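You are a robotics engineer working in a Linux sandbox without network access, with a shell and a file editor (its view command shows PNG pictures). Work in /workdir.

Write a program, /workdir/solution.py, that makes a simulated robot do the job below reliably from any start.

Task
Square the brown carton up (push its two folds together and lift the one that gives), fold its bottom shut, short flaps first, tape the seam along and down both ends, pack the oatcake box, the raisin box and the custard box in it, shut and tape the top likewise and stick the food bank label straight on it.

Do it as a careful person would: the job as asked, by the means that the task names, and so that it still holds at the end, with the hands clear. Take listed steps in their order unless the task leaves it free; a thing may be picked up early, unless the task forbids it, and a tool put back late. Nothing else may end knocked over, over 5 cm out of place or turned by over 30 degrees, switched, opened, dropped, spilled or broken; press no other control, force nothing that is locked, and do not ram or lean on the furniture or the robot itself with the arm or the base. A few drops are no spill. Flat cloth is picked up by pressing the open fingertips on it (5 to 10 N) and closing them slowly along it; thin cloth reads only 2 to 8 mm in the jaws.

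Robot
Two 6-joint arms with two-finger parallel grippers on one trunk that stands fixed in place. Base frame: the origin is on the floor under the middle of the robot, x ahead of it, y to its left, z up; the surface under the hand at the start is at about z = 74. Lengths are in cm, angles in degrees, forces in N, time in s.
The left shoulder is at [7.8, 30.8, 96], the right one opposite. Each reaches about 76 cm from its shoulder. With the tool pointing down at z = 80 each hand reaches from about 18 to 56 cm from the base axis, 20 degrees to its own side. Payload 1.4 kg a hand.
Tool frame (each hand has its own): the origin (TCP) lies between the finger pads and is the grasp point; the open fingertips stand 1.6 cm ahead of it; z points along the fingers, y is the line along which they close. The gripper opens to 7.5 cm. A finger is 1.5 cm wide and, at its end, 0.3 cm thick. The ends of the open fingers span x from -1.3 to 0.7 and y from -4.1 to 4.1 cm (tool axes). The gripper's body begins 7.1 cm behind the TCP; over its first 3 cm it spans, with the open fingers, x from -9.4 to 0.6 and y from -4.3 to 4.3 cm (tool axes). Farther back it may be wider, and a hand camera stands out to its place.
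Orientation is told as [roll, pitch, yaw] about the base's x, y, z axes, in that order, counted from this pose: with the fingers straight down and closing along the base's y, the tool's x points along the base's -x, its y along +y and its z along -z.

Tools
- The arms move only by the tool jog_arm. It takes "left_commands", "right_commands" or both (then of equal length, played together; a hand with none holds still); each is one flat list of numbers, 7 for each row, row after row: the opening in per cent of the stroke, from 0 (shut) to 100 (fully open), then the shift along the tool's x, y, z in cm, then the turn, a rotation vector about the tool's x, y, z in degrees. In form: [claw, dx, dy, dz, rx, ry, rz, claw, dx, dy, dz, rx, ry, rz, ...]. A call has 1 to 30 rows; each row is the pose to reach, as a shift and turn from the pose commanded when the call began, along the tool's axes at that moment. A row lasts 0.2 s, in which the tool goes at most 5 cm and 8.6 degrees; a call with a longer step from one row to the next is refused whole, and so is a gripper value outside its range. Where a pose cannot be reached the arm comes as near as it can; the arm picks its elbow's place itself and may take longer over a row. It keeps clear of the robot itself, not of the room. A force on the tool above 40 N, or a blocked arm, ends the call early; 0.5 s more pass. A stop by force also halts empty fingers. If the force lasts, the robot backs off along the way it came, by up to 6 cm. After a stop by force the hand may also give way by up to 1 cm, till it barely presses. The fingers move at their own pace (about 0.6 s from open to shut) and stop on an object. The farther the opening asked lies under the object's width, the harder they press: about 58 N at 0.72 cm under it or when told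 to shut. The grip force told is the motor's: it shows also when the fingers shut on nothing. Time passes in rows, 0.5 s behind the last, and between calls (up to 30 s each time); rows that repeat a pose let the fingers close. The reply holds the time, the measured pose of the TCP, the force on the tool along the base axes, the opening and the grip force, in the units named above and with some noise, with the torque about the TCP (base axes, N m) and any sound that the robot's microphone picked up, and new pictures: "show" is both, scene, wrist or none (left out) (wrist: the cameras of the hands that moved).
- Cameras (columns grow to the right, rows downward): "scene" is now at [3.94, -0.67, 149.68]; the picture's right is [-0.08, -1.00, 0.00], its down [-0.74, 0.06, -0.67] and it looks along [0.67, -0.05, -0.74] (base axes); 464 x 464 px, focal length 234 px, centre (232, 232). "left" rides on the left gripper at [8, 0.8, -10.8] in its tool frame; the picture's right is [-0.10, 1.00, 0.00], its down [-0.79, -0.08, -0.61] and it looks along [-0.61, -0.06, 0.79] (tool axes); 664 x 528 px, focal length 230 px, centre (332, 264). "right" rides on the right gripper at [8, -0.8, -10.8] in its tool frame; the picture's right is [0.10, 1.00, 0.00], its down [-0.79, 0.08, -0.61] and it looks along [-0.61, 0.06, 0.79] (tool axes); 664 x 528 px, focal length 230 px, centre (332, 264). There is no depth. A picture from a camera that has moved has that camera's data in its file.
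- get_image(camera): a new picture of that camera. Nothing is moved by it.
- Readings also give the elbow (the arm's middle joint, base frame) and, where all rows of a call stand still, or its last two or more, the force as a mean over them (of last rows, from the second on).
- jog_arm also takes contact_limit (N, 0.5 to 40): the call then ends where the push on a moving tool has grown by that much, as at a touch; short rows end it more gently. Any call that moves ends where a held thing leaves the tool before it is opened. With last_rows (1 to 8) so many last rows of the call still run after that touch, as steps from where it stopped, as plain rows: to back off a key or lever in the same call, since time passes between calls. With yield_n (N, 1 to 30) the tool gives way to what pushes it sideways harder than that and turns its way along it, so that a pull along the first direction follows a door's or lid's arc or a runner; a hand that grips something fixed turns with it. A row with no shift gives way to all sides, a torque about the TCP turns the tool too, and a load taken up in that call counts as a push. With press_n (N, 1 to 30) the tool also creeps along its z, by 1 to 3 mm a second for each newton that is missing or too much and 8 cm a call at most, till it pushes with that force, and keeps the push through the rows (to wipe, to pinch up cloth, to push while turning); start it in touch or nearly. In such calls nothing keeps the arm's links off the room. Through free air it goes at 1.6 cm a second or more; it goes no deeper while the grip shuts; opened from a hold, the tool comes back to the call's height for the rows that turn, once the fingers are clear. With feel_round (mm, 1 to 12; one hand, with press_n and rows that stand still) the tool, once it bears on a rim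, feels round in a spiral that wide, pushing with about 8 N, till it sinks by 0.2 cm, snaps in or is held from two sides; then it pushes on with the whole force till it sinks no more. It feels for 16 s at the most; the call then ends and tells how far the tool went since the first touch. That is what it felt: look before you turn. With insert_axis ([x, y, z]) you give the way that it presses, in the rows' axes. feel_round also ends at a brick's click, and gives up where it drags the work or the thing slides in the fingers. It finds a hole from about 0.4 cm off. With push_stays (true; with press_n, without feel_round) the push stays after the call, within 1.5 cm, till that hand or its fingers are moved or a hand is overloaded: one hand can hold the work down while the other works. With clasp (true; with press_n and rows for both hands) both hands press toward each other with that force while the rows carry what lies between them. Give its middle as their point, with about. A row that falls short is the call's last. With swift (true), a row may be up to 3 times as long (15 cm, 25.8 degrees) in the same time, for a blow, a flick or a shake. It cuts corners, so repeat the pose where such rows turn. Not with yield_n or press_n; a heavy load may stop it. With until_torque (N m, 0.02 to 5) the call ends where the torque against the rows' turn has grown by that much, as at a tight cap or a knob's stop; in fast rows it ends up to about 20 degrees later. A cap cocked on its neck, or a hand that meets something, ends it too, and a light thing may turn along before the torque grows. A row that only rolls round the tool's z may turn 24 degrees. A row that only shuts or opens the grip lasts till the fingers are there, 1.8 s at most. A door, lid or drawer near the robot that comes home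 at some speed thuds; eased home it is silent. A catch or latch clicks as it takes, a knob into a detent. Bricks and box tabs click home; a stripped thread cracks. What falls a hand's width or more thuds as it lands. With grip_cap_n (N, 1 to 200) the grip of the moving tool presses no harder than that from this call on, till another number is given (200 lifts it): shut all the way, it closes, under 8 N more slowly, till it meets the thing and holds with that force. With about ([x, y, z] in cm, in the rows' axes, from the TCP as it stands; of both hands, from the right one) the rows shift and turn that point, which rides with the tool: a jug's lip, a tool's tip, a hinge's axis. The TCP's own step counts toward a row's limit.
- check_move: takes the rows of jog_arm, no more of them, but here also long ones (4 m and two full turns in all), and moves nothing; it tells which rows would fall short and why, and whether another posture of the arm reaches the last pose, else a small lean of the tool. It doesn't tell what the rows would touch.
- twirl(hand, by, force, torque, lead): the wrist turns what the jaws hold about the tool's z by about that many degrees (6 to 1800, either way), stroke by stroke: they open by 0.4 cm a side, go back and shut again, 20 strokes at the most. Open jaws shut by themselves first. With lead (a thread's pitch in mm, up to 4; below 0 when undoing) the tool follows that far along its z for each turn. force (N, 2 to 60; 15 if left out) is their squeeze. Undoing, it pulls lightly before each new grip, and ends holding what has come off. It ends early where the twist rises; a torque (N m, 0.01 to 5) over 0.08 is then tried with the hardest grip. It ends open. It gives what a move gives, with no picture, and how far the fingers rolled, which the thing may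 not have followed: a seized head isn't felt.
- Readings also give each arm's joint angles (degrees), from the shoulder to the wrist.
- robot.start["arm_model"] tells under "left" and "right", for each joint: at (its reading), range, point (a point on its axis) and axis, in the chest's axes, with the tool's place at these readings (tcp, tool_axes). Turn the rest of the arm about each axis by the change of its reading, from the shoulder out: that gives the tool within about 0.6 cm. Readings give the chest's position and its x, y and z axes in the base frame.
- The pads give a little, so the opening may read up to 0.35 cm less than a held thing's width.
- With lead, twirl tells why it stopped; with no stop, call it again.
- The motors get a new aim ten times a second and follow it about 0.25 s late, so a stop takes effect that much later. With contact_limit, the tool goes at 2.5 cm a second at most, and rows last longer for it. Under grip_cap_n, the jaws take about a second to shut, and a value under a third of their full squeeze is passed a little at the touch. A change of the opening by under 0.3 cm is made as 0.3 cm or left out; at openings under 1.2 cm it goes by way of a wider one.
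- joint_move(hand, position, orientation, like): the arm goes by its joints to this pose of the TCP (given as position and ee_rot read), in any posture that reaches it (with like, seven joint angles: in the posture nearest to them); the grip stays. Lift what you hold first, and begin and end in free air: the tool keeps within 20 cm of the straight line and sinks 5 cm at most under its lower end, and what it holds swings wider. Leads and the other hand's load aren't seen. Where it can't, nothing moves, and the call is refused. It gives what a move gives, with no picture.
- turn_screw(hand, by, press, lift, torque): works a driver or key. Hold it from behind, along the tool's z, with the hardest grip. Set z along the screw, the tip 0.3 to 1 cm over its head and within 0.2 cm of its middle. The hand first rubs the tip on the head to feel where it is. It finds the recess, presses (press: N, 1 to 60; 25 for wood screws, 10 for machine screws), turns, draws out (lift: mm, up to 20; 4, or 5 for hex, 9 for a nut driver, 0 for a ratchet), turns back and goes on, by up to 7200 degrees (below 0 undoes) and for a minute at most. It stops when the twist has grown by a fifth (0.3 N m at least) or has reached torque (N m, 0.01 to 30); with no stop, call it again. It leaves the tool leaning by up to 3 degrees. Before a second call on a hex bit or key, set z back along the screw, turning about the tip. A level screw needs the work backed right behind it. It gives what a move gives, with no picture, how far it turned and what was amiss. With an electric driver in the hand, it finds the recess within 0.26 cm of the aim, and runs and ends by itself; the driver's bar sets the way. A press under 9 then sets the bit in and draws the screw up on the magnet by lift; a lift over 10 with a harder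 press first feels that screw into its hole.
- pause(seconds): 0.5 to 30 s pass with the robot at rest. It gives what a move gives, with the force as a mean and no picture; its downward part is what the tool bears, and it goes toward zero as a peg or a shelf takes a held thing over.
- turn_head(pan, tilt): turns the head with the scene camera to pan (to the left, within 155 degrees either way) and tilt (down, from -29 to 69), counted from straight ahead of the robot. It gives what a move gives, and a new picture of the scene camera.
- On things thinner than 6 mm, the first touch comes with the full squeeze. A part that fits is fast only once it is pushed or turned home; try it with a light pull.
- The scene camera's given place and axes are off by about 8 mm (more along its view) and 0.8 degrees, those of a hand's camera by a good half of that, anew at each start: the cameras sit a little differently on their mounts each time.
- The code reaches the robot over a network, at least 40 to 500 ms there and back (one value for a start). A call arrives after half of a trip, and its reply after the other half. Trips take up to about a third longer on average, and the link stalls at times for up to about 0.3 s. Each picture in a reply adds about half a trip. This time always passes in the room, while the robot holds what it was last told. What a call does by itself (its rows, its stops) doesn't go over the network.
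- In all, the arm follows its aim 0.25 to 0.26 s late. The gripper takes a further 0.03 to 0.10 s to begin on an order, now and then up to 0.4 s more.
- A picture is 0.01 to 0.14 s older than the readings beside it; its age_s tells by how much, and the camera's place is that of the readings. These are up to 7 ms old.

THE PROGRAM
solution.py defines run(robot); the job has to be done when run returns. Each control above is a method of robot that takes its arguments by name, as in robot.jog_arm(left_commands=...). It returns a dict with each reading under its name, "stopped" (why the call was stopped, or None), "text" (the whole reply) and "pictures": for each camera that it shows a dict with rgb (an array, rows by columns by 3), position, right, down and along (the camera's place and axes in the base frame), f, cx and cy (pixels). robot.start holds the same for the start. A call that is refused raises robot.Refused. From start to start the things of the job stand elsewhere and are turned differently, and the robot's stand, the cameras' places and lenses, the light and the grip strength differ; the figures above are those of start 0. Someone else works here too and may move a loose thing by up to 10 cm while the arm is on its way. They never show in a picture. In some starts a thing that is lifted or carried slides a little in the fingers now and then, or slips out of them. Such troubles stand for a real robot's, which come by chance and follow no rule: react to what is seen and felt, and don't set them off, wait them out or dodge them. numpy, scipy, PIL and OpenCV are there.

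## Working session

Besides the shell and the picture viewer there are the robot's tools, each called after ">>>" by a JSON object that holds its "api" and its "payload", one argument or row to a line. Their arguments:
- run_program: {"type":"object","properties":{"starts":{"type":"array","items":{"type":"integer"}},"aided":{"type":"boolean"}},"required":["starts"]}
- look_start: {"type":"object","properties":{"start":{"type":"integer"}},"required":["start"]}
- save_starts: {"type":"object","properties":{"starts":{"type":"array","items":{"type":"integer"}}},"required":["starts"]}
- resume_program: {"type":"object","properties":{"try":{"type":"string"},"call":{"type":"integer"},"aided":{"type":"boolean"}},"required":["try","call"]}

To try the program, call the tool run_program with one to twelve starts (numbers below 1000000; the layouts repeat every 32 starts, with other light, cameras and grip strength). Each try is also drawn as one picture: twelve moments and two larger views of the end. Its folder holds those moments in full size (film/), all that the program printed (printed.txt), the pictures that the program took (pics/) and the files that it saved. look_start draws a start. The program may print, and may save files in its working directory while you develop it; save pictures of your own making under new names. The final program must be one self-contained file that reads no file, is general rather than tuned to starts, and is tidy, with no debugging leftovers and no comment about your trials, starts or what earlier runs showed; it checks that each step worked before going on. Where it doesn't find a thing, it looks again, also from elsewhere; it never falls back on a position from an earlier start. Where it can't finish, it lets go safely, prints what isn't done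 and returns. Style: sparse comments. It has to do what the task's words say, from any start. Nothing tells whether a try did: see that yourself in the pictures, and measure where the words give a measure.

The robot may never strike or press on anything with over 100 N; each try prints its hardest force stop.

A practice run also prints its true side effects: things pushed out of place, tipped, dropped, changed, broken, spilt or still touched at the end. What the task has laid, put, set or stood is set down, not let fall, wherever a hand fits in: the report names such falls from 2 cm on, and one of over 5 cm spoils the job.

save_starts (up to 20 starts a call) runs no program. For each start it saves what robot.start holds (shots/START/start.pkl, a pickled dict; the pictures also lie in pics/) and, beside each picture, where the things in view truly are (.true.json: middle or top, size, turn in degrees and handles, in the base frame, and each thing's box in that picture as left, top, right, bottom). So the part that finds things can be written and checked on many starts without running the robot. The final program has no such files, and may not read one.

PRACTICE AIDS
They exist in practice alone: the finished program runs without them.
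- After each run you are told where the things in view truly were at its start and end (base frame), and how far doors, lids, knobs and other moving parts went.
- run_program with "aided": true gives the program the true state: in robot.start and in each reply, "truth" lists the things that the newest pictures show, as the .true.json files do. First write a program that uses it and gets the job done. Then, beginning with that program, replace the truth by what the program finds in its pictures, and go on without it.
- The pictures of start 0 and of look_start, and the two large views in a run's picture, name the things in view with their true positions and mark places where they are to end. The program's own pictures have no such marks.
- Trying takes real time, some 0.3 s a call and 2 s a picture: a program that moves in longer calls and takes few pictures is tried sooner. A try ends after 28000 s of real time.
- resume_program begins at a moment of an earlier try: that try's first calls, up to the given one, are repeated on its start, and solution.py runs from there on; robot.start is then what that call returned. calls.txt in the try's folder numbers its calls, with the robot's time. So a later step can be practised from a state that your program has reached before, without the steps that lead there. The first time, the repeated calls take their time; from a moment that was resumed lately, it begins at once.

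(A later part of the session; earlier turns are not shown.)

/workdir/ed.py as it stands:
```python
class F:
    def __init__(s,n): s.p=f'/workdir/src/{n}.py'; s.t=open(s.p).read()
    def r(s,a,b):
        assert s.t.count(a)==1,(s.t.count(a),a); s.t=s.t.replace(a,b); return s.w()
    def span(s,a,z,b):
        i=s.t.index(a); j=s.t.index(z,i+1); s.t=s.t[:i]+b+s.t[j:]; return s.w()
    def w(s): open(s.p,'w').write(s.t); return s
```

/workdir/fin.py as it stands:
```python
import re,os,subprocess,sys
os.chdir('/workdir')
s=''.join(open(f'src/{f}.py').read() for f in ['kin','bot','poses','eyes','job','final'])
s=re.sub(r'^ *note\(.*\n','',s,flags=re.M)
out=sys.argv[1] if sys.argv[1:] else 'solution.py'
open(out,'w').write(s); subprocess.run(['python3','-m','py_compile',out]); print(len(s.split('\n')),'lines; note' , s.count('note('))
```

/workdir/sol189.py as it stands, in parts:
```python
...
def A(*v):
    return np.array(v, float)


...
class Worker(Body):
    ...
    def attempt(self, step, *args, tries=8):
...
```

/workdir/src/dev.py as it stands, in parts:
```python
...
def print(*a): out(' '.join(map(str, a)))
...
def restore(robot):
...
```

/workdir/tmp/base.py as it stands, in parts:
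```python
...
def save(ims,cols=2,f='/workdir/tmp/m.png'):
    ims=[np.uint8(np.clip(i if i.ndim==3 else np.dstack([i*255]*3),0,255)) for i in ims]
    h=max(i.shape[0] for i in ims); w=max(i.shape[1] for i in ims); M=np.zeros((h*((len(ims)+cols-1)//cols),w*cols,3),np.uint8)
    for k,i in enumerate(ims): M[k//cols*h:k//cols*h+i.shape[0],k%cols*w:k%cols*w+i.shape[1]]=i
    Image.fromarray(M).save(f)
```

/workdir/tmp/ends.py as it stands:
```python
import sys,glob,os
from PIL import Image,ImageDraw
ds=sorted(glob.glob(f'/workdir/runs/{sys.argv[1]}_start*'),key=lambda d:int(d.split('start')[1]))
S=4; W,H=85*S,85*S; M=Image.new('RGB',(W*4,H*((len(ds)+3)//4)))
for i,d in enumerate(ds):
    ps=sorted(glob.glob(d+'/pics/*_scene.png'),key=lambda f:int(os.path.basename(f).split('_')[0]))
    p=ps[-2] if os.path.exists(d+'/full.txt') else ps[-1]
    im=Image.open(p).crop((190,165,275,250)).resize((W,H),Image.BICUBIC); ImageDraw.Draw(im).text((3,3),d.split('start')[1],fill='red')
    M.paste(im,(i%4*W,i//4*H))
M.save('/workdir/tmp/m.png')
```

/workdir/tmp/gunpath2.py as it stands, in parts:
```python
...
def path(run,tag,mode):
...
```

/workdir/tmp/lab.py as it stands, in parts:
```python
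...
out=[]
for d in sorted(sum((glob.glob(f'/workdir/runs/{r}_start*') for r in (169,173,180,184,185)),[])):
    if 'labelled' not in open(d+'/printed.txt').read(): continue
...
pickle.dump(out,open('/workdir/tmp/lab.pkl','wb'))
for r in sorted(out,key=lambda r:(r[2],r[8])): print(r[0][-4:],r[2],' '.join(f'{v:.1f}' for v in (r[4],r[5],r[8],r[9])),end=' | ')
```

>>> {"api": "run_program", "payload": {
  "starts": [4118,4111,4114,4120,4121,4122,4123,4124,4125,4126,4127,4150]
}}

```text
start 4118: the program ran to its end; ended at 1471 s after 880 calls; force stops 1, the hardest at 40 N; side effects: none; picture: runs/189_start4118/film.png
truly, at the start (base frame, cm): brown carton middle [47.8, -13.4, 74.2], turned -80.0 degrees; oatcake box middle [30.9, 8.1, 76.0], turned -90.0 degrees; brown carton inside top [43.4, -14.2, 81.8], turned -80.0 degrees; raisin box middle [39.5, 11.1, 75.8], turned -74.0 degrees; custard box middle [50.5, 16.2, 76.1], turned 100.0 degrees; food bank label middle [60.3, 7.9, 81.5], turned -98.0 degrees; brown carton left bottom flap middle [38.9, -11.4, 74.8], turned to 0.0 degrees (shut 90.0, open 0.0); brown carton front bottom flap middle [39.1, -14.9, 74.2], turned to 0.0 degrees (shut 90.0, open 0.0); brown carton left wall middle [47.2, -9.9, 74.8], turned to 2.0 degrees (shut 90.0, open 0.0); brown carton back bottom flap middle [41.7, -29.7, 75.1], turned to 0.0 degrees (shut 90.0, open 0.0); brown carton left top flap middle [55.6, -8.5, 74.8], turned to 0.0 degrees (shut 90.0, open 0.0); brown carton back wall middle [50.4, -28.2, 75.1], turned to 178.0 degrees (shut 90.0, open 0.0); brown carton front top flap middle [56.6, -11.9, 74.2], turned to 0.0 degrees (shut 90.0, open 0.0); brown carton back top flap middle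 [59.2, -26.6, 75.1], turned to 0.0 degrees (shut 90.0, open 0.0); label feeder middle [62.9, 7.6, 77.7], turned -98.0 degrees
truly, at the end (base frame, cm): brown carton middle [45.5, -0.3, 79.2], turned -88.0 degrees; food bank label middle [40.7, -1.1, 84.5], turned -178.0 degrees; red tape gun middle [48.1, -49.2, 76.9], turned 3.0 degrees
truly, parts that move: brown carton left bottom flap turns from 90 (shut) to 0 (open) degrees: 0 at the start, 0 to 158.5 on the way, 89.7 at the end; brown carton front bottom flap turns from 90 (shut) to 0 (open) degrees: 0 at the start, -2.7 to 90.4 on the way, 90 at the end; brown carton left wall turns from 90 (shut) to 0 (open) degrees: 2 at the start, 2 to 135 on the way, 87.5 at the end; brown carton back bottom flap turns from 90 (shut) to 0 (open) degrees: 0 at the start, -7.1 to 90.5 on the way, 90 at the end; brown carton left top flap turns from 90 (shut) to 0 (open) degrees: 0 at the start, -1.5 to 96.8 on the way, 89.9 at the end; brown carton back wall turns from 90 (shut) to 0 (open) degrees: 178 at the start, 45 to 178 on the way, 92.5 at the end; brown carton front top flap turns from 90 (shut) to 0 (open) degrees: 0 at the start, -1 to 90.3 on the way, 90.2 at the end; brown carton back top flap turns from 90 (shut) to 0 (open) degrees: 0 at the start, -3.8 to 90.4 on the way, 90.2 at the end
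clear_table: the raisin box has moved
tape_end: the tape does not cover the seam and the end
tape_end: an arm was stopped on its way
The carton is packed, taped and labelled.

start 4111: the program ran to its end; ended at 1376 s after 805 calls; force stops 0; side effects: none; picture: runs/189_start4111/film.png
truly, at the start (base frame, cm): oatcake box middle [42.2, 23.3, 76.0], turned 94.0 degrees; brown carton inside top [44.4, -6.2, 81.8], turned -80.0 degrees; raisin box middle [56.1, 13.5, 75.8], turned -126.0 degrees; custard box middle [60.1, 26.1, 76.1], turned -169.0 degrees; food bank label middle [76.7, 13.3, 81.5], turned -120.0 degrees; brown carton left bottom flap middle [39.8, -3.4, 74.8], turned to 0.0 degrees (shut 90.0, open 0.0); brown carton front bottom flap middle [40.0, -6.9, 74.2], turned to 0.0 degrees (shut 90.0, open 0.0); brown carton back bottom flap middle [42.7, -21.7, 75.1], turned to 0.0 degrees (shut 90.0, open 0.0); brown carton left wall middle [48.2, -1.9, 74.8], turned to 2.0 degrees (shut 90.0, open 0.0); brown carton back wall middle [51.4, -20.1, 75.1], turned to 178.0 degrees (shut 90.0, open 0.0); brown carton left top flap middle [56.5, -0.4, 74.8], turned to 0.0 degrees (shut 90.0, open 0.0); brown carton front top flap middle [57.5, -3.8, 74.2], turned to 0.0 degrees (shut 90.0, open 0.0)
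truly, at the end (base frame, cm): food bank label middle [44.5, -0.6, 84.5], turned -179.0 degrees
truly, parts that move: brown carton left bottom flap turns from 90 (shut) to 0 (open) degrees: 0 at the start, 0 to 160.3 on the way, 89.7 at the end; brown carton front bottom flap turns from 90 (shut) to 0 (open) degrees: 0 at the start, -1.7 to 90.5 on the way, 90 at the end; brown carton back bottom flap turns from 90 (shut) to 0 (open) degrees: 0 at the start, -2.5 to 90.4 on the way, 90 at the end; brown carton left wall turns from 90 (shut) to 0 (open) degrees: 2 at the start, 2 to 135 on the way, 87.8 at the end; brown carton back wall turns from 90 (shut) to 0 (open) degrees: 178 at the start, 45 to 178 on the way, 92.2 at the end; brown carton left top flap turns from 90 (shut) to 0 (open) degrees: 0 at the start, -1.2 to 97.1 on the way, 90 at the end; brown carton front top flap turns from 90 (shut) to 0 (open) degrees: 0 at the start, -1.1 to 90.3 on the way, 90.3 at the end; brown carton back top flap turns from 90 (shut) to 0 (open) degrees: 0 at the start, -1 to 90.3 on the way, 90.2 at the end
clear_table: the custard box has moved
tape_end: an arm was stopped
The carton is packed, taped and labelled.

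start 4114: the program ran to its end; ended at 1408 s after 715 calls; force stops 0; side effects: none; picture: runs/189_start4114/film.png
truly, at the start (base frame, cm): brown carton middle [38.9, -15.7, 74.2], turned -97.0 degrees; oatcake box middle [27.0, 14.4, 76.0], turned 83.0 degrees; brown carton inside top [34.4, -15.2, 81.8], turned -97.0 degrees; raisin box middle [38.3, 5.5, 75.8], turned -98.0 degrees; custard box middle [47.0, 7.4, 76.1], turned -91.0 degrees; food bank label middle [59.6, 6.5, 81.5], turned -56.0 degrees; brown carton left wall middle [39.3, -12.2, 74.8], turned to 2.0 degrees (shut 90.0, open 0.0); brown carton left bottom flap middle [30.9, -11.2, 74.8], turned to 0.0 degrees (shut 90.0, open 0.0); brown carton front bottom flap middle [30.1, -14.6, 74.2], turned to 0.0 degrees (shut 90.0, open 0.0); brown carton left top flap middle [47.7, -13.2, 74.8], turned to 0.0 degrees (shut 90.0, open 0.0); brown carton front top flap middle [47.7, -16.7, 74.2], turned to 0.0 degrees (shut 90.0, open 0.0); brown carton back wall middle [37.1, -30.6, 75.1], turned to 178.0 degrees (shut 90.0, open 0.0); brown carton back bottom flap middle [28.3, -29.5, 75.1], turned to 0.0 degrees (shut 90.0, open 0.0); brown carton back top flap middle [45.9, -31.6, 75.1], turned to 0.0 degrees (shut 90.0, open 0.0); label feeder middle [61.7, 8.0, 77.7], turned -56.0 degrees; red tape gun middle [41.2, -53.9, 76.9], turned 25.0 degrees
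truly, at the end (base frame, cm): brown carton middle [46.6, -0.9, 79.2], turned -88.0 degrees; food bank label middle [41.2, -1.0, 84.8], turned 6.0 degrees; red tape gun middle [42.7, -54.8, 76.9], turned 12.0 degrees
truly, parts that move: brown carton left wall turns from 90 (shut) to 0 (open) degrees: 2 at the start, 2 to 135 on the way, 87.7 at the end; brown carton left bottom flap turns from 90 (shut) to 0 (open) degrees: 0 at the start, 0 to 156.8 on the way, 89.6 at the end; brown carton front bottom flap turns from 90 (shut) to 0 (open) degrees: 0 at the start, -2.4 to 90.4 on the way, 89.9 at the end; brown carton left top flap turns from 90 (shut) to 0 (open) degrees: 0 at the start, -1.4 to 97.1 on the way, 89.7 at the end; brown carton front top flap turns from 90 (shut) to 0 (open) degrees: 0 at the start, -0.9 to 90.4 on the way, 90 at the end; brown carton back wall turns from 90 (shut) to 0 (open) degrees: 178 at the start, 45 to 178 on the way, 92.3 at the end; brown carton back bottom flap turns from 90 (shut) to 0 (open) degrees: 0 at the start, -3.1 to 90.5 on the way, 89.9 at the end; brown carton back top flap turns from 90 (shut) to 0 (open) degrees: 0 at the start, -1.3 to 90.3 on the way, 89 at the end
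pack: the custard box has moved
The carton is packed, taped and labelled.

start 4120: the program ran to its end; ended at 1269 s after 711 calls; force stops 0; side effects: none; picture: runs/189_start4120/film.png
truly, at the start (base frame, cm): brown carton middle [45.4, -11.4, 74.2], turned -92.0 degrees; oatcake box middle [39.7, 21.1, 76.0], turned 104.0 degrees; brown carton inside top [40.9, -11.2, 81.8], turned -92.0 degrees; raisin box middle [51.6, 23.8, 75.8], turned -35.0 degrees; custard box middle [49.5, 10.4, 76.1], turned 95.0 degrees; food bank label middle [64.8, 5.9, 81.5], turned -73.0 degrees; brown carton front bottom flap middle [36.5, -11.0, 74.2], turned to 0.0 degrees (shut 90.0, open 0.0); brown carton left bottom flap middle [37.0, -7.5, 74.8], turned to 0.0 degrees (shut 90.0, open 0.0); brown carton back bottom flap middle [35.9, -26.0, 75.1], turned to 0.0 degrees (shut 90.0, open 0.0); brown carton left wall middle [45.5, -7.9, 74.8], turned to 2.0 degrees (shut 90.0, open 0.0); brown carton back wall middle [44.8, -26.3, 75.1], turned to 178.0 degrees (shut 90.0, open 0.0); brown carton left top flap middle [54.0, -8.2, 74.8], turned to 0.0 degrees (shut 90.0, open 0.0); brown carton front top flap middle [54.3, -11.7, 74.2], turned to 0.0 degrees (shut 90.0, open 0.0); brown carton back top flap middle [53.7, -26.7, 75.1], turned to 0.0 degrees (shut 90.0, open 0.0); red tape gun middle [48.8, -49.0, 76.9], turned 20.0 degrees; label feeder middle [67.3, 6.7, 77.7], turned -73.0 degrees
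truly, at the end (base frame, cm): brown carton middle [47.1, -0.4, 79.2], turned -87.0 degrees; food bank label middle [42.6, -1.7, 84.5], turned 0.0 degrees; red tape gun middle [50.1, -49.5, 76.9], turned 33.0 degrees
truly, parts that move: brown carton front bottom flap turns from 90 (shut) to 0 (open) degrees: 0 at the start, -2.5 to 90.5 on the way, 90 at the end; brown carton left bottom flap turns from 90 (shut) to 0 (open) degrees: 0 at the start, 0 to 159.9 on the way, 89.7 at the end; brown carton back bottom flap turns from 90 (shut) to 0 (open) degrees: 0 at the start, -9.6 to 90.6 on the way, 90 at the end; brown carton left wall turns from 90 (shut) to 0 (open) degrees: 2 at the start, 2 to 135 on the way, 87.5 at the end; brown carton back wall turns from 90 (shut) to 0 (open) degrees: 178 at the start, 45 to 178 on the way, 92.5 at the end; brown carton left top flap turns from 90 (shut) to 0 (open) degrees: 0 at the start, 0 to 96.7 on the way, 89.8 at the end; brown carton front top flap turns from 90 (shut) to 0 (open) degrees: 0 at the start, -0.8 to 90.3 on the way, 90.1 at the end; brown carton back top flap turns from 90 (shut) to 0 (open) degrees: 0 at the start, -6.4 to 90.4 on the way, 90 at the end
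The carton is packed, taped and labelled.

start 4121: the program ran to its end; ended at 1310 s after 761 calls; force stops 0; side effects: none; picture: runs/189_start4121/film.png
truly, at the start (base frame, cm): brown carton middle [34.1, -6.2, 74.2], turned -88.0 degrees; oatcake box middle [24.9, 30.9, 76.0], turned -91.0 degrees; brown carton inside top [29.7, -6.4, 81.8], turned -88.0 degrees; raisin box middle [32.0, 16.7, 75.8], turned 126.0 degrees; custard box middle [48.7, 24.4, 76.1], turned -117.0 degrees; food bank label middle [57.3, 0.2, 81.5], turned -92.0 degrees; brown carton left bottom flap middle [25.5, -3.0, 74.8], turned to 0.0 degrees (shut 90.0, open 0.0); brown carton front bottom flap middle [25.3, -6.5, 74.2], turned to 0.0 degrees (shut 90.0, open 0.0); brown carton left wall middle [34.0, -2.7, 74.8], turned to 2.0 degrees (shut 90.0, open 0.0); brown carton back bottom flap middle [25.7, -21.5, 75.1], turned to 0.0 degrees (shut 90.0, open 0.0); brown carton left top flap middle [42.5, -2.5, 74.8], turned to 0.0 degrees (shut 90.0, open 0.0); brown carton back wall middle [34.6, -21.2, 75.1], turned to 178.0 degrees (shut 90.0, open 0.0); brown carton front top flap middle [43.0, -6.0, 74.2], turned to 0.0 degrees (shut 90.0, open 0.0); brown carton back top flap middle [43.5, -20.9, 75.1], turned to 0.0 degrees (shut 90.0, open 0.0); label feeder middle [59.9, 0.1, 77.7], turned -92.0 degrees; red tape gun middle [41.3, -41.1, 76.9], turned 25.0 degrees
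truly, at the end (base frame, cm): brown carton middle [47.2, -0.9, 79.2], turned -91.0 degrees; food bank label middle [43.1, -0.3, 84.5], turned 179.0 degrees; red tape gun middle [42.9, -43.3, 76.9], turned 24.0 degrees
truly, parts that move: brown carton left bottom flap turns from 90 (shut) to 0 (open) degrees: 0 at the start, 0 to 163.8 on the way, 89.7 at the end; brown carton front bottom flap turns from 90 (shut) to 0 (open) degrees: 0 at the start, -2.3 to 90.5 on the way, 90 at the end; brown carton left wall turns from 90 (shut) to 0 (open) degrees: 2 at the start, 2 to 135 on the way, 87.4 at the end; brown carton back bottom flap turns from 90 (shut) to 0 (open) degrees: 0 at the start, -7.4 to 90.5 on the way, 90 at the end; brown carton left top flap turns from 90 (shut) to 0 (open) degrees: 0 at the start, 0 to 96.8 on the way, 89.8 at the end; brown carton back wall turns from 90 (shut) to 0 (open) degrees: 178 at the start, 45 to 178 on the way, 92.6 at the end; brown carton front top flap turns from 90 (shut) to 0 (open) degrees: 0 at the start, -1.4 to 90.3 on the way, 90.1 at the end; brown carton back top flap turns from 90 (shut) to 0 (open) degrees: 0 at the start, -5.3 to 90.3 on the way, 90.1 at the end
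clear_table: an arm was stopped on its way
The carton is packed, taped and labelled.

start 4122: the program ran to its end; ended at 1793 s after 938 calls; force stops 0; side effects: none; picture: runs/189_start4122/film.png
truly, at the start (base frame, cm): oatcake box middle [40.5, 10.0, 76.0], turned -100.0 degrees; brown carton inside top [48.9, -18.6, 81.8], turned -93.0 degrees; raisin box middle [50.5, 3.6, 75.8], turned 97.0 degrees; custard box middle [62.3, 10.8, 76.1], turned 155.0 degrees; food bank label middle [71.4, -15.1, 81.5], turned -88.0 degrees; brown carton front bottom flap middle [44.5, -18.4, 74.2], turned to 0.0 degrees (shut 90.0, open 0.0); brown carton left bottom flap middle [45.1, -14.9, 74.8], turned to 0.0 degrees (shut 90.0, open 0.0); brown carton back bottom flap middle [43.7, -33.4, 75.1], turned to 0.0 degrees (shut 90.0, open 0.0); brown carton left wall middle [53.5, -15.3, 74.8], turned to 2.0 degrees (shut 90.0, open 0.0); brown carton back wall middle [52.6, -33.8, 75.1], turned to 178.0 degrees (shut 90.0, open 0.0); brown carton left top flap middle [62.0, -15.8, 74.8], turned to 0.0 degrees (shut 90.0, open 0.0); brown carton front top flap middle [62.2, -19.3, 74.2], turned to 0.0 degrees (shut 90.0, open 0.0); brown carton back top flap middle [61.5, -34.3, 75.1], turned to 0.0 degrees (shut 90.0, open 0.0)
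truly, at the end (base frame, cm): brown carton middle [50.4, 0.4, 79.2], turned -84.0 degrees; food bank label middle [45.8, 1.9, 84.5], turned 8.0 degrees
truly, parts that move: brown carton front bottom flap turns from 90 (shut) to 0 (open) degrees: 0 at the start, -2.1 to 90.7 on the way, 90 at the end; brown carton left bottom flap turns from 90 (shut) to 0 (open) degrees: 0 at the start, 0 to 161 on the way, 89.7 at the end; brown carton back bottom flap turns from 90 (shut) to 0 (open) degrees: 0 at the start, -3.1 to 90.7 on the way, 90 at the end; brown carton left wall turns from 90 (shut) to 0 (open) degrees: 2 at the start, 2 to 135 on the way, 88.6 at the end; brown carton back wall turns from 90 (shut) to 0 (open) degrees: 178 at the start, 45 to 178 on the way, 91.4 at the end; brown carton left top flap turns from 90 (shut) to 0 (open) degrees: 0 at the start, 0 to 96.8 on the way, 90 at the end; brown carton front top flap turns from 90 (shut) to 0 (open) degrees: 0 at the start, -2.3 to 90.3 on the way, 90.3 at the end; brown carton back top flap turns from 90 (shut) to 0 (open) degrees: 0 at the start, -1.5 to 90.3 on the way, 90.1 at the end
tape_end: an arm was stopped on its way
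tape_end: an arm was stopped
tape_end: an arm was stopped
tape_end: an arm was stopped on its way
tape_end: an arm was stopped on its way
The carton is packed, taped and labelled.

start 4123: the program ran to its end; ended at 1158 s after 682 calls; force stops 0; side effects: none; picture: runs/189_start4123/film.png
truly, at the start (base frame, cm): brown carton middle [43.8, -3.9, 74.2], turned -91.0 degrees; oatcake box middle [36.5, 20.0, 76.0], turned -87.0 degrees; brown carton inside top [39.3, -3.9, 81.8], turned -91.0 degrees; raisin box middle [46.7, 25.9, 75.8], turned 72.0 degrees; custard box middle [58.1, 17.8, 76.1], turned 4.0 degrees; food bank label middle [69.0, 10.0, 81.5], turned -90.0 degrees; brown carton front bottom flap middle [34.9, -3.8, 74.2], turned to 0.0 degrees (shut 90.0, open 0.0); brown carton left bottom flap middle [35.3, -0.3, 74.8], turned to 0.0 degrees (shut 90.0, open 0.0); brown carton back bottom flap middle [34.7, -18.8, 75.1], turned to 0.0 degrees (shut 90.0, open 0.0); brown carton left wall middle [43.8, -0.4, 74.8], turned to 2.0 degrees (shut 90.0, open 0.0); brown carton back wall middle [43.6, -18.9, 75.1], turned to 178.0 degrees (shut 90.0, open 0.0); brown carton left top flap middle [52.3, -0.5, 74.8], turned to 0.0 degrees (shut 90.0, open 0.0); brown carton front top flap middle [52.6, -4.0, 74.2], turned to 0.0 degrees (shut 90.0, open 0.0); brown carton back top flap middle [52.5, -19.0, 75.1], turned to 0.0 degrees (shut 90.0, open 0.0)
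truly, at the end (base frame, cm): brown carton middle [46.7, -1.0, 79.2], turned -91.0 degrees; food bank label middle [42.3, -0.3, 84.5], turned 178.0 degrees
truly, parts that move: brown carton front bottom flap turns from 90 (shut) to 0 (open) degrees: 0 at the start, -2 to 90.5 on the way, 90 at the end; brown carton left bottom flap turns from 90 (shut) to 0 (open) degrees: 0 at the start, 0 to 161.6 on the way, 89.7 at the end; brown carton back bottom flap turns from 90 (shut) to 0 (open) degrees: 0 at the start, -9.3 to 90.5 on the way, 90 at the end; brown carton left wall turns from 90 (shut) to 0 (open) degrees: 2 at the start, 2 to 135 on the way, 87.9 at the end; brown carton back wall turns from 90 (shut) to 0 (open) degrees: 178 at the start, 45 to 178 on the way, 92.1 at the end; brown carton left top flap turns from 90 (shut) to 0 (open) degrees: 0 at the start, 0 to 96.8 on the way, 90 at the end; brown carton front top flap turns from 90 (shut) to 0 (open) degrees: 0 at the start, -1.3 to 90.3 on the way, 90.3 at the end; brown carton back top flap turns from 90 (shut) to 0 (open) degrees: 0 at the start, -6.1 to 90.3 on the way, 90.2 at the end
The carton is packed, taped and labelled.

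start 4124: the program ran to its end; ended at 1209 s after 645 calls; force stops 0; side effects: none; picture: runs/189_start4124/film.png
truly, at the start (base frame, cm): brown carton middle [37.7, -11.9, 74.2], turned -71.0 degrees; oatcake box middle [29.4, 19.5, 76.0], turned -75.0 degrees; brown carton inside top [33.5, -13.3, 81.8], turned -71.0 degrees; raisin box middle [40.0, 16.4, 75.8], turned 70.0 degrees; custard box middle [53.2, 11.6, 76.1], turned -89.0 degrees; food bank label middle [66.8, 7.9, 81.5], turned -102.0 degrees; brown carton left bottom flap middle [28.5, -11.3, 74.8], turned to 0.0 degrees (shut 90.0, open 0.0); brown carton front bottom flap middle [29.3, -14.7, 74.2], turned to 0.0 degrees (shut 90.0, open 0.0); brown carton left wall middle [36.6, -8.5, 74.8], turned to 2.0 degrees (shut 90.0, open 0.0); brown carton back bottom flap middle [34.1, -28.9, 75.1], turned to 0.0 degrees (shut 90.0, open 0.0); brown carton left top flap middle [44.6, -5.8, 74.8], turned to 0.0 degrees (shut 90.0, open 0.0); brown carton back wall middle [42.5, -26.1, 75.1], turned to 178.0 degrees (shut 90.0, open 0.0); brown carton front top flap middle [46.1, -9.0, 74.2], turned to 0.0 degrees (shut 90.0, open 0.0); brown carton back top flap middle [50.9, -23.2, 75.1], turned to 0.0 degrees (shut 90.0, open 0.0); label feeder middle [69.4, 7.3, 77.7], turned -102.0 degrees
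truly, at the end (base frame, cm): brown carton middle [46.0, -0.1, 79.2], turned -86.0 degrees; food bank label middle [41.4, -0.7, 84.7], turned -178.0 degrees; red tape gun middle [45.1, -54.0, 76.9], turned 21.0 degrees
truly, parts that move: brown carton left bottom flap turns from 90 (shut) to 0 (open) degrees: 0 at the start, -0.8 to 158.1 on the way, 89.7 at the end; brown carton front bottom flap turns from 90 (shut) to 0 (open) degrees: 0 at the start, -2.7 to 90.4 on the way, 89.7 at the end; brown carton left wall turns from 90 (shut) to 0 (open) degrees: 2 at the start, 2 to 135 on the way, 87.7 at the end; brown carton back bottom flap turns from 90 (shut) to 0 (open) degrees: 0 at the start, -1.5 to 90.4 on the way, 89.7 at the end; brown carton left top flap turns from 90 (shut) to 0 (open) degrees: 0 at the start, 0 to 96.9 on the way, 89.7 at the end; brown carton back wall turns from 90 (shut) to 0 (open) degrees: 178 at the start, 45 to 178 on the way, 92.3 at the end; brown carton front top flap turns from 90 (shut) to 0 (open) degrees: 0 at the start, -1.9 to 90.3 on the way, 90 at the end; brown carton back top flap turns from 90 (shut) to 0 (open) degrees: 0 at the start, -0.8 to 90.3 on the way, 88.5 at the end
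clear_table: the oatcake box has moved
The carton is packed, taped and labelled.

start 4125: the program ran to its end; ended at 1679 s after 927 calls; force stops 0; side effects: none; picture: runs/189_start4125/film.png
truly, at the start (base frame, cm): brown carton middle [44.9, -2.4, 74.2], turned -99.0 degrees; oatcake box middle [30.9, 18.7, 76.0], turned 97.0 degrees; brown carton inside top [40.5, -1.6, 81.8], turned -99.0 degrees; raisin box middle [41.6, 17.9, 75.8], turned -70.0 degrees; custard box middle [52.7, 25.6, 76.1], turned 123.0 degrees; food bank label middle [66.4, 20.6, 81.5], turned -111.0 degrees; brown carton back bottom flap middle [33.7, -15.7, 75.1], turned to 0.0 degrees (shut 90.0, open 0.0); brown carton front bottom flap middle [36.2, -0.9, 74.2], turned to 0.0 degrees (shut 90.0, open 0.0); brown carton left bottom flap middle [37.1, 2.5, 74.8], turned to 0.0 degrees (shut 90.0, open 0.0); brown carton back wall middle [42.5, -17.2, 75.1], turned to 178.0 degrees (shut 90.0, open 0.0); brown carton left wall middle [45.5, 1.1, 74.8], turned to 2.0 degrees (shut 90.0, open 0.0); brown carton back top flap middle [51.2, -18.6, 75.1], turned to 0.0 degrees (shut 90.0, open 0.0); brown carton front top flap middle [53.7, -3.8, 74.2], turned to 0.0 degrees (shut 90.0, open 0.0); brown carton left top flap middle [53.9, -0.3, 74.8], turned to 0.0 degrees (shut 90.0, open 0.0); label feeder middle [68.8, 19.7, 77.7], turned -111.0 degrees; red tape gun middle [45.9, -41.5, 76.9], turned 28.0 degrees
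truly, at the end (base frame, cm): food bank label middle [43.2, 0.0, 84.5], turned 179.0 degrees; red tape gun middle [45.9, -41.4, 76.9], turned 29.0 degrees
truly, parts that move: brown carton back bottom flap turns from 90 (shut) to 0 (open) degrees: 0 at the start, -11 to 90.6 on the way, 90 at the end; brown carton front bottom flap turns from 90 (shut) to 0 (open) degrees: 0 at the start, -2.2 to 90.7 on the way, 90 at the end; brown carton left bottom flap turns from 90 (shut) to 0 (open) degrees: 0 at the start, 0 to 157.8 on the way, 89.7 at the end; brown carton back wall turns from 90 (shut) to 0 (open) degrees: 178 at the start, 45 to 178 on the way, 88.8 at the end; brown carton left wall turns from 90 (shut) to 0 (open) degrees: 2 at the start, 2 to 135 on the way, 91.2 at the end; brown carton back top flap turns from 90 (shut) to 0 (open) degrees: 0 at the start, -7.4 to 90.3 on the way, 90.2 at the end; brown carton front top flap turns from 90 (shut) to 0 (open) degrees: 0 at the start, -0.9 to 90.3 on the way, 90.3 at the end; brown carton left top flap turns from 90 (shut) to 0 (open) degrees: 0 at the start, 0 to 96.6 on the way, 90 at the end
clear_table: an arm was stopped
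tape_end: an arm was stopped
tape_end: an arm was stopped on its way
tape_end: missed the tape gun
tape_end: an arm was stopped
The carton is packed, taped and labelled.

start 4126: the program ran to its end; ended at 1339 s after 765 calls; force stops 0; side effects: none; picture: runs/189_start4126/film.png
truly, at the start (base frame, cm): brown carton middle [52.0, -12.5, 74.2], turned -90.0 degrees; oatcake box middle [40.5, 19.0, 76.0], turned -124.0 degrees; brown carton inside top [47.5, -12.5, 81.8], turned -90.0 degrees; raisin box middle [53.2, 8.1, 75.8], turned -132.0 degrees; custard box middle [68.5, 13.4, 76.1], turned 50.0 degrees; food bank label middle [74.0, 0.0, 81.5], turned -90.0 degrees; brown carton back bottom flap middle [43.1, -27.5, 75.1], turned to 0.0 degrees (shut 90.0, open 0.0); brown carton front bottom flap middle [43.1, -12.5, 74.2], turned to 0.0 degrees (shut 90.0, open 0.0); brown carton left bottom flap middle [43.5, -9.0, 74.8], turned to 0.0 degrees (shut 90.0, open 0.0); brown carton back wall middle [52.0, -27.5, 75.1], turned to 178.0 degrees (shut 90.0, open 0.0); brown carton left wall middle [52.0, -9.0, 74.8], turned to 2.0 degrees (shut 90.0, open 0.0); brown carton back top flap middle [60.9, -27.5, 75.1], turned to 0.0 degrees (shut 90.0, open 0.0); brown carton front top flap middle [60.9, -12.5, 74.2], turned to 0.0 degrees (shut 90.0, open 0.0); brown carton left top flap middle [60.5, -9.0, 74.8], turned to 0.0 degrees (shut 90.0, open 0.0); red tape gun middle [58.4, -49.6, 76.9], turned 10.0 degrees
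truly, at the end (base frame, cm): brown carton middle [49.0, -0.5, 79.2], turned -87.0 degrees; food bank label middle [43.6, -1.0, 84.5], turned 179.0 degrees
truly, parts that move: brown carton back bottom flap turns from 90 (shut) to 0 (open) degrees: 0 at the start, -4.8 to 90.6 on the way, 90 at the end; brown carton front bottom flap turns from 90 (shut) to 0 (open) degrees: 0 at the start, -2.2 to 90.7 on the way, 90 at the end; brown carton left bottom flap turns from 90 (shut) to 0 (open) degrees: 0 at the start, 0 to 159.8 on the way, 89.7 at the end; brown carton back wall turns from 90 (shut) to 0 (open) degrees: 178 at the start, 45 to 178 on the way, 90.9 at the end; brown carton left wall turns from 90 (shut) to 0 (open) degrees: 2 at the start, 2 to 135 on the way, 89.1 at the end; brown carton back top flap turns from 90 (shut) to 0 (open) degrees: 0 at the start, -2.5 to 90.3 on the way, 90.2 at the end; brown carton front top flap turns from 90 (shut) to 0 (open) degrees: 0 at the start, -1.2 to 90.3 on the way, 90.1 at the end; brown carton left top flap turns from 90 (shut) to 0 (open) degrees: 0 at the start, -0.2 to 96.8 on the way, 89.9 at the end
tape_end: an arm was stopped
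The carton is packed, taped and labelled.

start 4127: the program ran to its end; ended at 1393 s after 796 calls; force stops 0; side effects: none; picture: runs/189_start4127/film.png
truly, at the start (base frame, cm): brown carton middle [48.5, -24.5, 74.2], turned -79.0 degrees; oatcake box middle [45.3, -1.9, 76.0], turned -84.0 degrees; brown carton inside top [44.1, -25.3, 81.8], turned -79.0 degrees; raisin box middle [58.4, 13.8, 75.8], turned 69.0 degrees; custard box middle [56.3, -2.8, 76.1], turned 168.0 degrees; food bank label middle [70.1, -15.0, 81.5], turned -87.0 degrees; brown carton left bottom flap middle [39.5, -22.6, 74.8], turned to 0.0 degrees (shut 90.0, open 0.0); brown carton front bottom flap middle [39.8, -26.1, 74.2], turned to 0.0 degrees (shut 90.0, open 0.0); brown carton left wall middle [47.9, -21.0, 74.8], turned to 2.0 degrees (shut 90.0, open 0.0); brown carton back bottom flap middle [42.6, -40.9, 75.1], turned to 0.0 degrees (shut 90.0, open 0.0); brown carton left top flap middle [56.2, -19.4, 74.8], turned to 0.0 degrees (shut 90.0, open 0.0); brown carton back wall middle [51.3, -39.2, 75.1], turned to 178.0 degrees (shut 90.0, open 0.0); brown carton front top flap middle [57.2, -22.8, 74.2], turned to 0.0 degrees (shut 90.0, open 0.0); brown carton back top flap middle [60.0, -37.5, 75.1], turned to 0.0 degrees (shut 90.0, open 0.0)
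truly, at the end (base frame, cm): brown carton middle [49.8, -2.0, 79.2], turned -99.0 degrees; food bank label middle [46.2, -3.2, 84.5], turned -7.0 degrees
truly, parts that move: brown carton left bottom flap turns from 90 (shut) to 0 (open) degrees: 0 at the start, 0 to 162.8 on the way, 89.7 at the end; brown carton front bottom flap turns from 90 (shut) to 0 (open) degrees: 0 at the start, -3.4 to 90.5 on the way, 90 at the end; brown carton left wall turns from 90 (shut) to 0 (open) degrees: 2 at the start, 2 to 135 on the way, 87.4 at the end; brown carton back bottom flap turns from 90 (shut) to 0 (open) degrees: 0 at the start, -11.1 to 90.5 on the way, 90 at the end; brown carton left top flap turns from 90 (shut) to 0 (open) degrees: 0 at the start, 0 to 96.8 on the way, 89.7 at the end; brown carton back wall turns from 90 (shut) to 0 (open) degrees: 178 at the start, 45 to 178 on the way, 92.6 at the end; brown carton front top flap turns from 90 (shut) to 0 (open) degrees: 0 at the start, -1.9 to 90.3 on the way, 89.9 at the end; brown carton back top flap turns from 90 (shut) to 0 (open) degrees: 0 at the start, -7.6 to 90.4 on the way, 90 at the end
The carton is packed, taped and labelled.

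start 4150: the program ran to its end; ended at 1276 s after 756 calls; force stops 0; side effects: none; picture: runs/189_start4150/film.png
truly, at the start (base frame, cm): brown carton middle [47.8, -13.4, 74.2], turned -80.0 degrees; oatcake box middle [30.9, 8.1, 76.0], turned -90.0 degrees; brown carton inside top [43.4, -14.2, 81.8], turned -80.0 degrees; raisin box middle [39.5, 11.1, 75.8], turned -74.0 degrees; custard box middle [50.5, 16.2, 76.1], turned 100.0 degrees; food bank label middle [60.3, 7.9, 81.5], turned -98.0 degrees; brown carton left bottom flap middle [38.9, -11.4, 74.8], turned to 0.0 degrees (shut 90.0, open 0.0); brown carton front bottom flap middle [39.1, -14.9, 74.2], turned to 0.0 degrees (shut 90.0, open 0.0); brown carton back bottom flap middle [41.7, -29.7, 75.1], turned to 0.0 degrees (shut 90.0, open 0.0); brown carton left wall middle [47.2, -9.9, 74.8], turned to 2.0 degrees (shut 90.0, open 0.0); label feeder middle [62.9, 7.6, 77.7], turned -98.0 degrees; brown carton back wall middle [50.4, -28.2, 75.1], turned to 178.0 degrees (shut 90.0, open 0.0); brown carton left top flap middle [55.6, -8.5, 74.8], turned to 0.0 degrees (shut 90.0, open 0.0); brown carton front top flap middle [56.6, -11.9, 74.2], turned to 0.0 degrees (shut 90.0, open 0.0); brown carton back top flap middle [59.2, -26.6, 75.1], turned to 0.0 degrees (shut 90.0, open 0.0)
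truly, at the end (base frame, cm): brown carton middle [46.7, -0.2, 79.2], turned -87.0 degrees; food bank label middle [41.4, -1.0, 84.5], turned -176.0 degrees; red tape gun middle [47.9, -49.0, 76.9], turned 5.0 degrees
truly, parts that move: brown carton left bottom flap turns from 90 (shut) to 0 (open) degrees: 0 at the start, 0 to 158 on the way, 89.7 at the end; brown carton front bottom flap turns from 90 (shut) to 0 (open) degrees: 0 at the start, -2.7 to 90.4 on the way, 90 at the end; brown carton back bottom flap turns from 90 (shut) to 0 (open) degrees: 0 at the start, -7.4 to 90.5 on the way, 90 at the end; brown carton left wall turns from 90 (shut) to 0 (open) degrees: 2 at the start, 2 to 135 on the way, 87.4 at the end; brown carton back wall turns from 90 (shut) to 0 (open) degrees: 178 at the start, 45 to 178 on the way, 92.6 at the end; brown carton left top flap turns from 90 (shut) to 0 (open) degrees: 0 at the start, -1.9 to 96.9 on the way, 89.9 at the end; brown carton front top flap turns from 90 (shut) to 0 (open) degrees: 0 at the start, -1.1 to 90.3 on the way, 90.2 at the end; brown carton back top flap turns from 90 (shut) to 0 (open) degrees: 0 at the start, -4.3 to 90.3 on the way, 90.2 at the end
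The carton is packed, taped and labelled.
```

```bash
cd /workdir && cmp solution.py runs/189_start4150/solution.py && cp solution.py sol189.py && python3 tmp/ends.py 189 && sed -i 's/for r in (169,173,180,184,185)/for r in sys.argv[1:]/; s/for v in (r\[4\],r\[5\],r\[8\],r\[9\])/for v in (r[8],r[9])/' tmp/lab.py && python3 tmp/lab.py 189; echo; cat > src/x12.py <<'E'
def run(robot):
    b = restore(robot); b.missed.append('fold')
    try: b.attempt(b.square_up, tries=3)
    except Trouble as e: print('TROUBLE', e)
    robot.turn_head(pan=150, tilt=-20)
E
python3 mk.py 186_start4118@room loud=pin x12
```

```text
4120 -1 -3.8 3.6 | 4127 -1 0.8 4.6 | 4122 -1 1.0 3.8 | 4114 -1 3.0 2.8 | 4126 1 -2.8 2.7 | 4118 1 -1.7 3.2 | 4124 1 -1.2 3.6 | 4125 1 -1.0 2.9 | 4111 1 -0.7 3.5 | 4121 1 -0.5 3.9 | 4123 1 -0.5 3.6 | 4150 1 0.5 2.7 | 
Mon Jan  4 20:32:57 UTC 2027
resume 186_start4118 call ['73', '105.1', 's', 'jog_arm'] 105.1
undefined: set()
```

View /workdir/tmp/m.png

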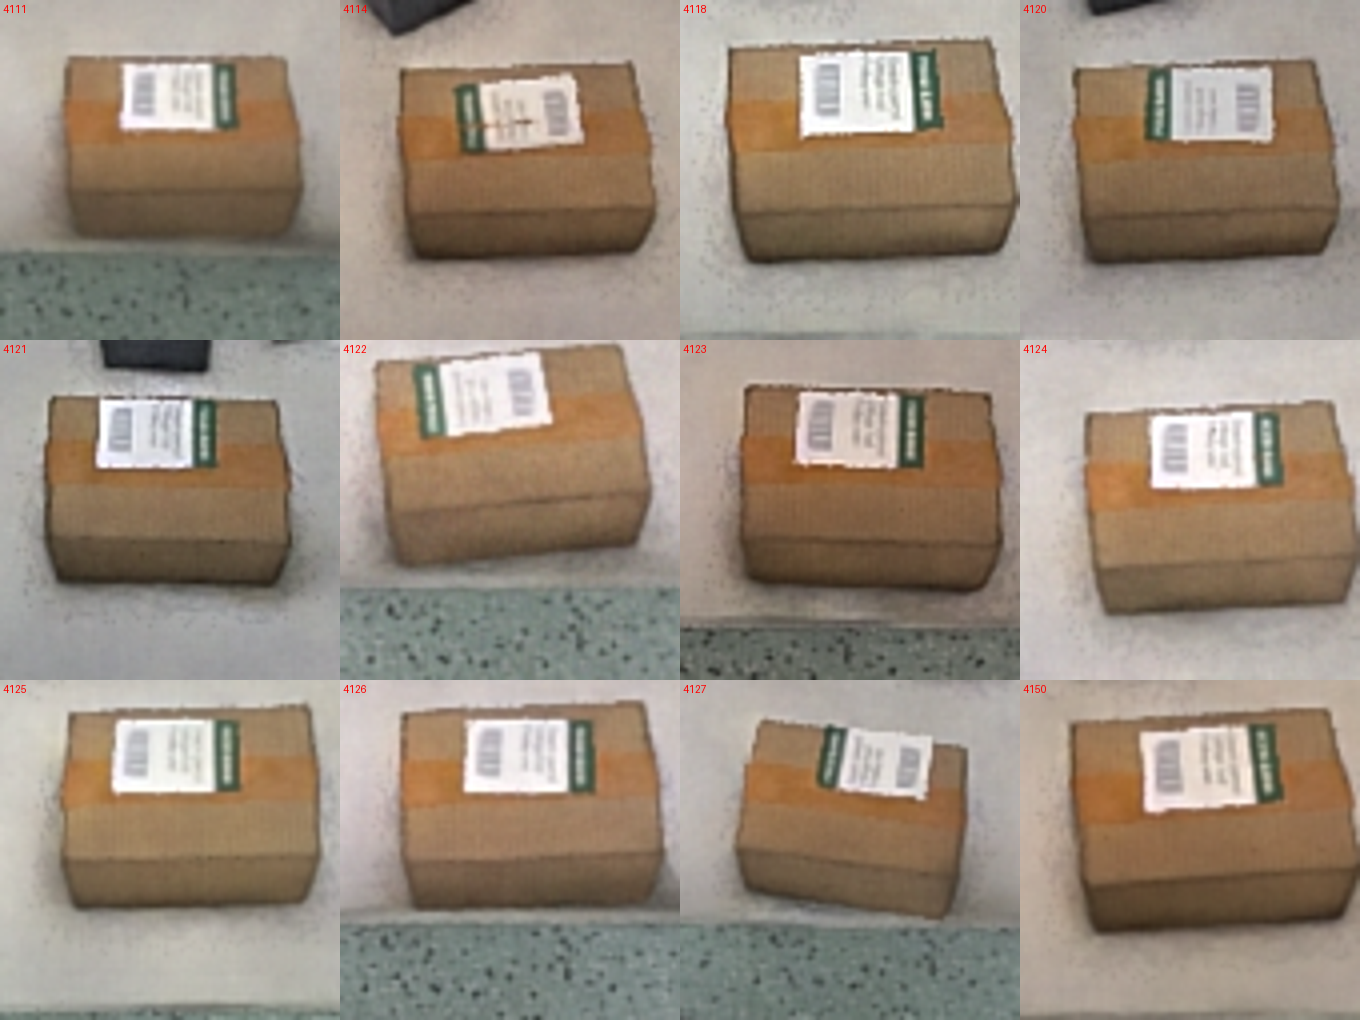

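>>> {"api": "resume_program", "payload": {
  "try": "186_start4118",
  "call": 73
}}

```text
start 4118: the program ran to its end; ended at 274 s after 71 calls; force stops 0; side effects: none; picture: runs/190_start4118/film.png
truly, at the start (base frame, cm): brown carton middle [47.8, -13.4, 74.2], turned -80.0 degrees; oatcake box middle [30.9, 8.1, 76.0], turned -90.0 degrees; brown carton inside top [43.4, -14.2, 81.8], turned -80.0 degrees; raisin box middle [39.5, 11.1, 75.8], turned -74.0 degrees; custard box middle [50.5, 16.2, 76.1], turned 100.0 degrees; food bank label middle [60.3, 7.9, 81.5], turned -98.0 degrees; brown carton left bottom flap middle [38.9, -11.4, 74.8], turned to 0.0 degrees (shut 90.0, open 0.0); brown carton front bottom flap middle [39.1, -14.9, 74.2], turned to 0.0 degrees (shut 90.0, open 0.0); brown carton left wall middle [47.2, -9.9, 74.8], turned to 2.0 degrees (shut 90.0, open 0.0); brown carton back bottom flap middle [41.7, -29.7, 75.1], turned to 0.0 degrees (shut 90.0, open 0.0); brown carton left top flap middle [55.6, -8.5, 74.8], turned to 0.0 degrees (shut 90.0, open 0.0); brown carton back wall middle [50.4, -28.2, 75.1], turned to 178.0 degrees (shut 90.0, open 0.0); brown carton front top flap middle [56.6, -11.9, 74.2], turned to 0.0 degrees (shut 90.0, open 0.0); brown carton back top flap middle [59.2, -26.6, 75.1], turned to 0.0 degrees (shut 90.0, open 0.0); label feeder middle [62.9, 7.6, 77.7], turned -98.0 degrees
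truly, at the end (base frame, cm): brown carton middle [47.4, -8.4, 74.2], turned -82.0 degrees; oatcake box middle [32.1, 31.6, 76.0], turned -1.0 degrees; raisin box middle [36.6, 43.4, 75.8], turned -92.0 degrees; food bank label middle [62.1, 7.8, 81.5], turned -99.0 degrees; brown carton right bottom flap middle [40.5, -20.5, 81.8], turned to -0.1 degrees (shut 90.0, open 0.0); red tape gun middle [49.1, -49.8, 76.9], turned 2.0 degrees
truly, parts that move: brown carton left bottom flap turns from 90 (shut) to 0 (open) degrees: 0 at the start, 0 to 0.6 on the way, 0.1 at the end; brown carton front bottom flap turns from 90 (shut) to 0 (open) degrees: 0 at the start, -3 to 2.2 on the way, 0.3 at the end; brown carton left wall turns from 90 (shut) to 0 (open) degrees: 2 at the start, 2 to 135 on the way, 91.2 at the end; brown carton back bottom flap turns from 90 (shut) to 0 (open) degrees: 0 at the start, -0.6 to 0 on the way, -0.6 at the end; brown carton left top flap turns from 90 (shut) to 0 (open) degrees: 0 at the start, 0 to 36.1 on the way, 18.4 at the end; brown carton back wall turns from 90 (shut) to 0 (open) degrees: 178 at the start, 45 to 178 on the way, 88.8 at the end; brown carton front top flap turns from 90 (shut) to 0 (open) degrees: 0 at the start, -1.6 to 1.3 on the way, -0.7 at the end; brown carton back top flap turns from 90 (shut) to 0 (open) degrees: 0 at the start, -27.5 to 0 on the way, -12.8 at the end
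[pin t138] 0.22 0.05 Le[-1.2 0.2 -0.4] Re[0.1 -0.  1.4] 
[pin t144] 1.06 0.88 Le[-1.1 -0.1 0.4] Re[0.1 -0.1 1.4] 
[pin t150] 0.71 0.07 Le[-1.1 0.4 -0.4] Re[0.1 -0.  1.5] 
[pin t156] 0.52 0.06 Le[-1.2 0.3 -0.4] Re[0.1 -0.  1.5] 
[pin t163] 1.04 0.87 Le[-1. -0.1 0.4] Re[0.1 -0.1 1.4] 
square_up: found no hold on the lower layer
[pin t190] 0.55 0.07 Le[-0.4 0.4 -0.5] Re[0.1 -0.  1.5] 
[pin t196] 0.91 0.76 Le[-0.1 -0.  0.2] Re[0.1 -0.  1.5] 
[pin t203] 0.55 0.03 Le[-0.5 0.3 -0.5] Re[0.1 -0.  1.5] 
[pin t209] 0.89 0.73 Le[-0.4 -0.4 0.2] Re[0.1 -0.  1.5] 
[pin t215] 0.50 0.12 Le[-0.6 -0.1 -0.4] Re[0.1 -0.  1.5]
```

```bash
cd /workdir && python3 fin.py && cmp solution.py sol189.py && echo same
```

```text
2192 lines; note 0
same
```

```bash
cd /workdir && cat > tmp/e.py <<'E'
import sys; sys.path.insert(0,'/workdir')
from ed import F
F('job').r('''        x, up, ahead, first = (0.7, 0.3, 1, 0.05) if self.missed.count('fold') % 2 else (1, 0.45, 0, 0.2)
        for least in (first, 0.12, 0.12, 0.12, 0.12):''','''        x, up, ahead, strict = (0.7, 0.35, 1, 0.3) if self.missed.count('fold') % 2 else (1, 0.45, 0, 1)
        for least in A(0.2, 0.12, 0.12, 0.12, 0.12) * strict:''')
E
python3 tmp/e.py; for d in $(ls -d src_bak* | sort -V); do echo $d $(grep -o "place = Block(carton.at([^)]*)" $d/job.py); done | tr '\n' ';'; python3 - <<'E'
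from PIL import Image
a=Image.open('/workdir/runs/182_start3102/pics/318_right.png').convert('RGB').crop((230,220,540,380)).rotate(180).resize((775,400),Image.BICUBIC)
b=Image.open('/workdir/runs/182_start3102/pics/321_scene.png').convert('RGB').crop((250,30,375,135)).resize((476,400),Image.BICUBIC)
M=Image.new('RGB',(1251,400)); M.paste(a,(0,0)); M.paste(b,(775,0)); M.save('/workdir/tmp/m.png')
E
python3 mk.py 186_start4118@room loud=pin x12
```

```text
src_bak1;src_bak2;src_bak3;src_bak108;src_bak123;src_bak130;src_bak141;src_bak143;src_bak147;src_bak154;src_bak158;src_bak168 place = Block(carton.at(3.35, 0, UPRIGHT + 0.2);src_bak173 place = Block(carton.at(3.35, 0, UPRIGHT + 0.2);src_bak180 place = Block(carton.at(3.35, 0, UPRIGHT + 0.2);src_bak184 place = Block(carton.at(3.35, 0, UPRIGHT + 0.2);src_bak189 place = Block(carton.at(3.35, 0, UPRIGHT + 0.2);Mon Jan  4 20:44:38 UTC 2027
resume 186_start4118 call ['73', '105.1', 's', 'jog_arm'] 105.1
undefined: set()
```

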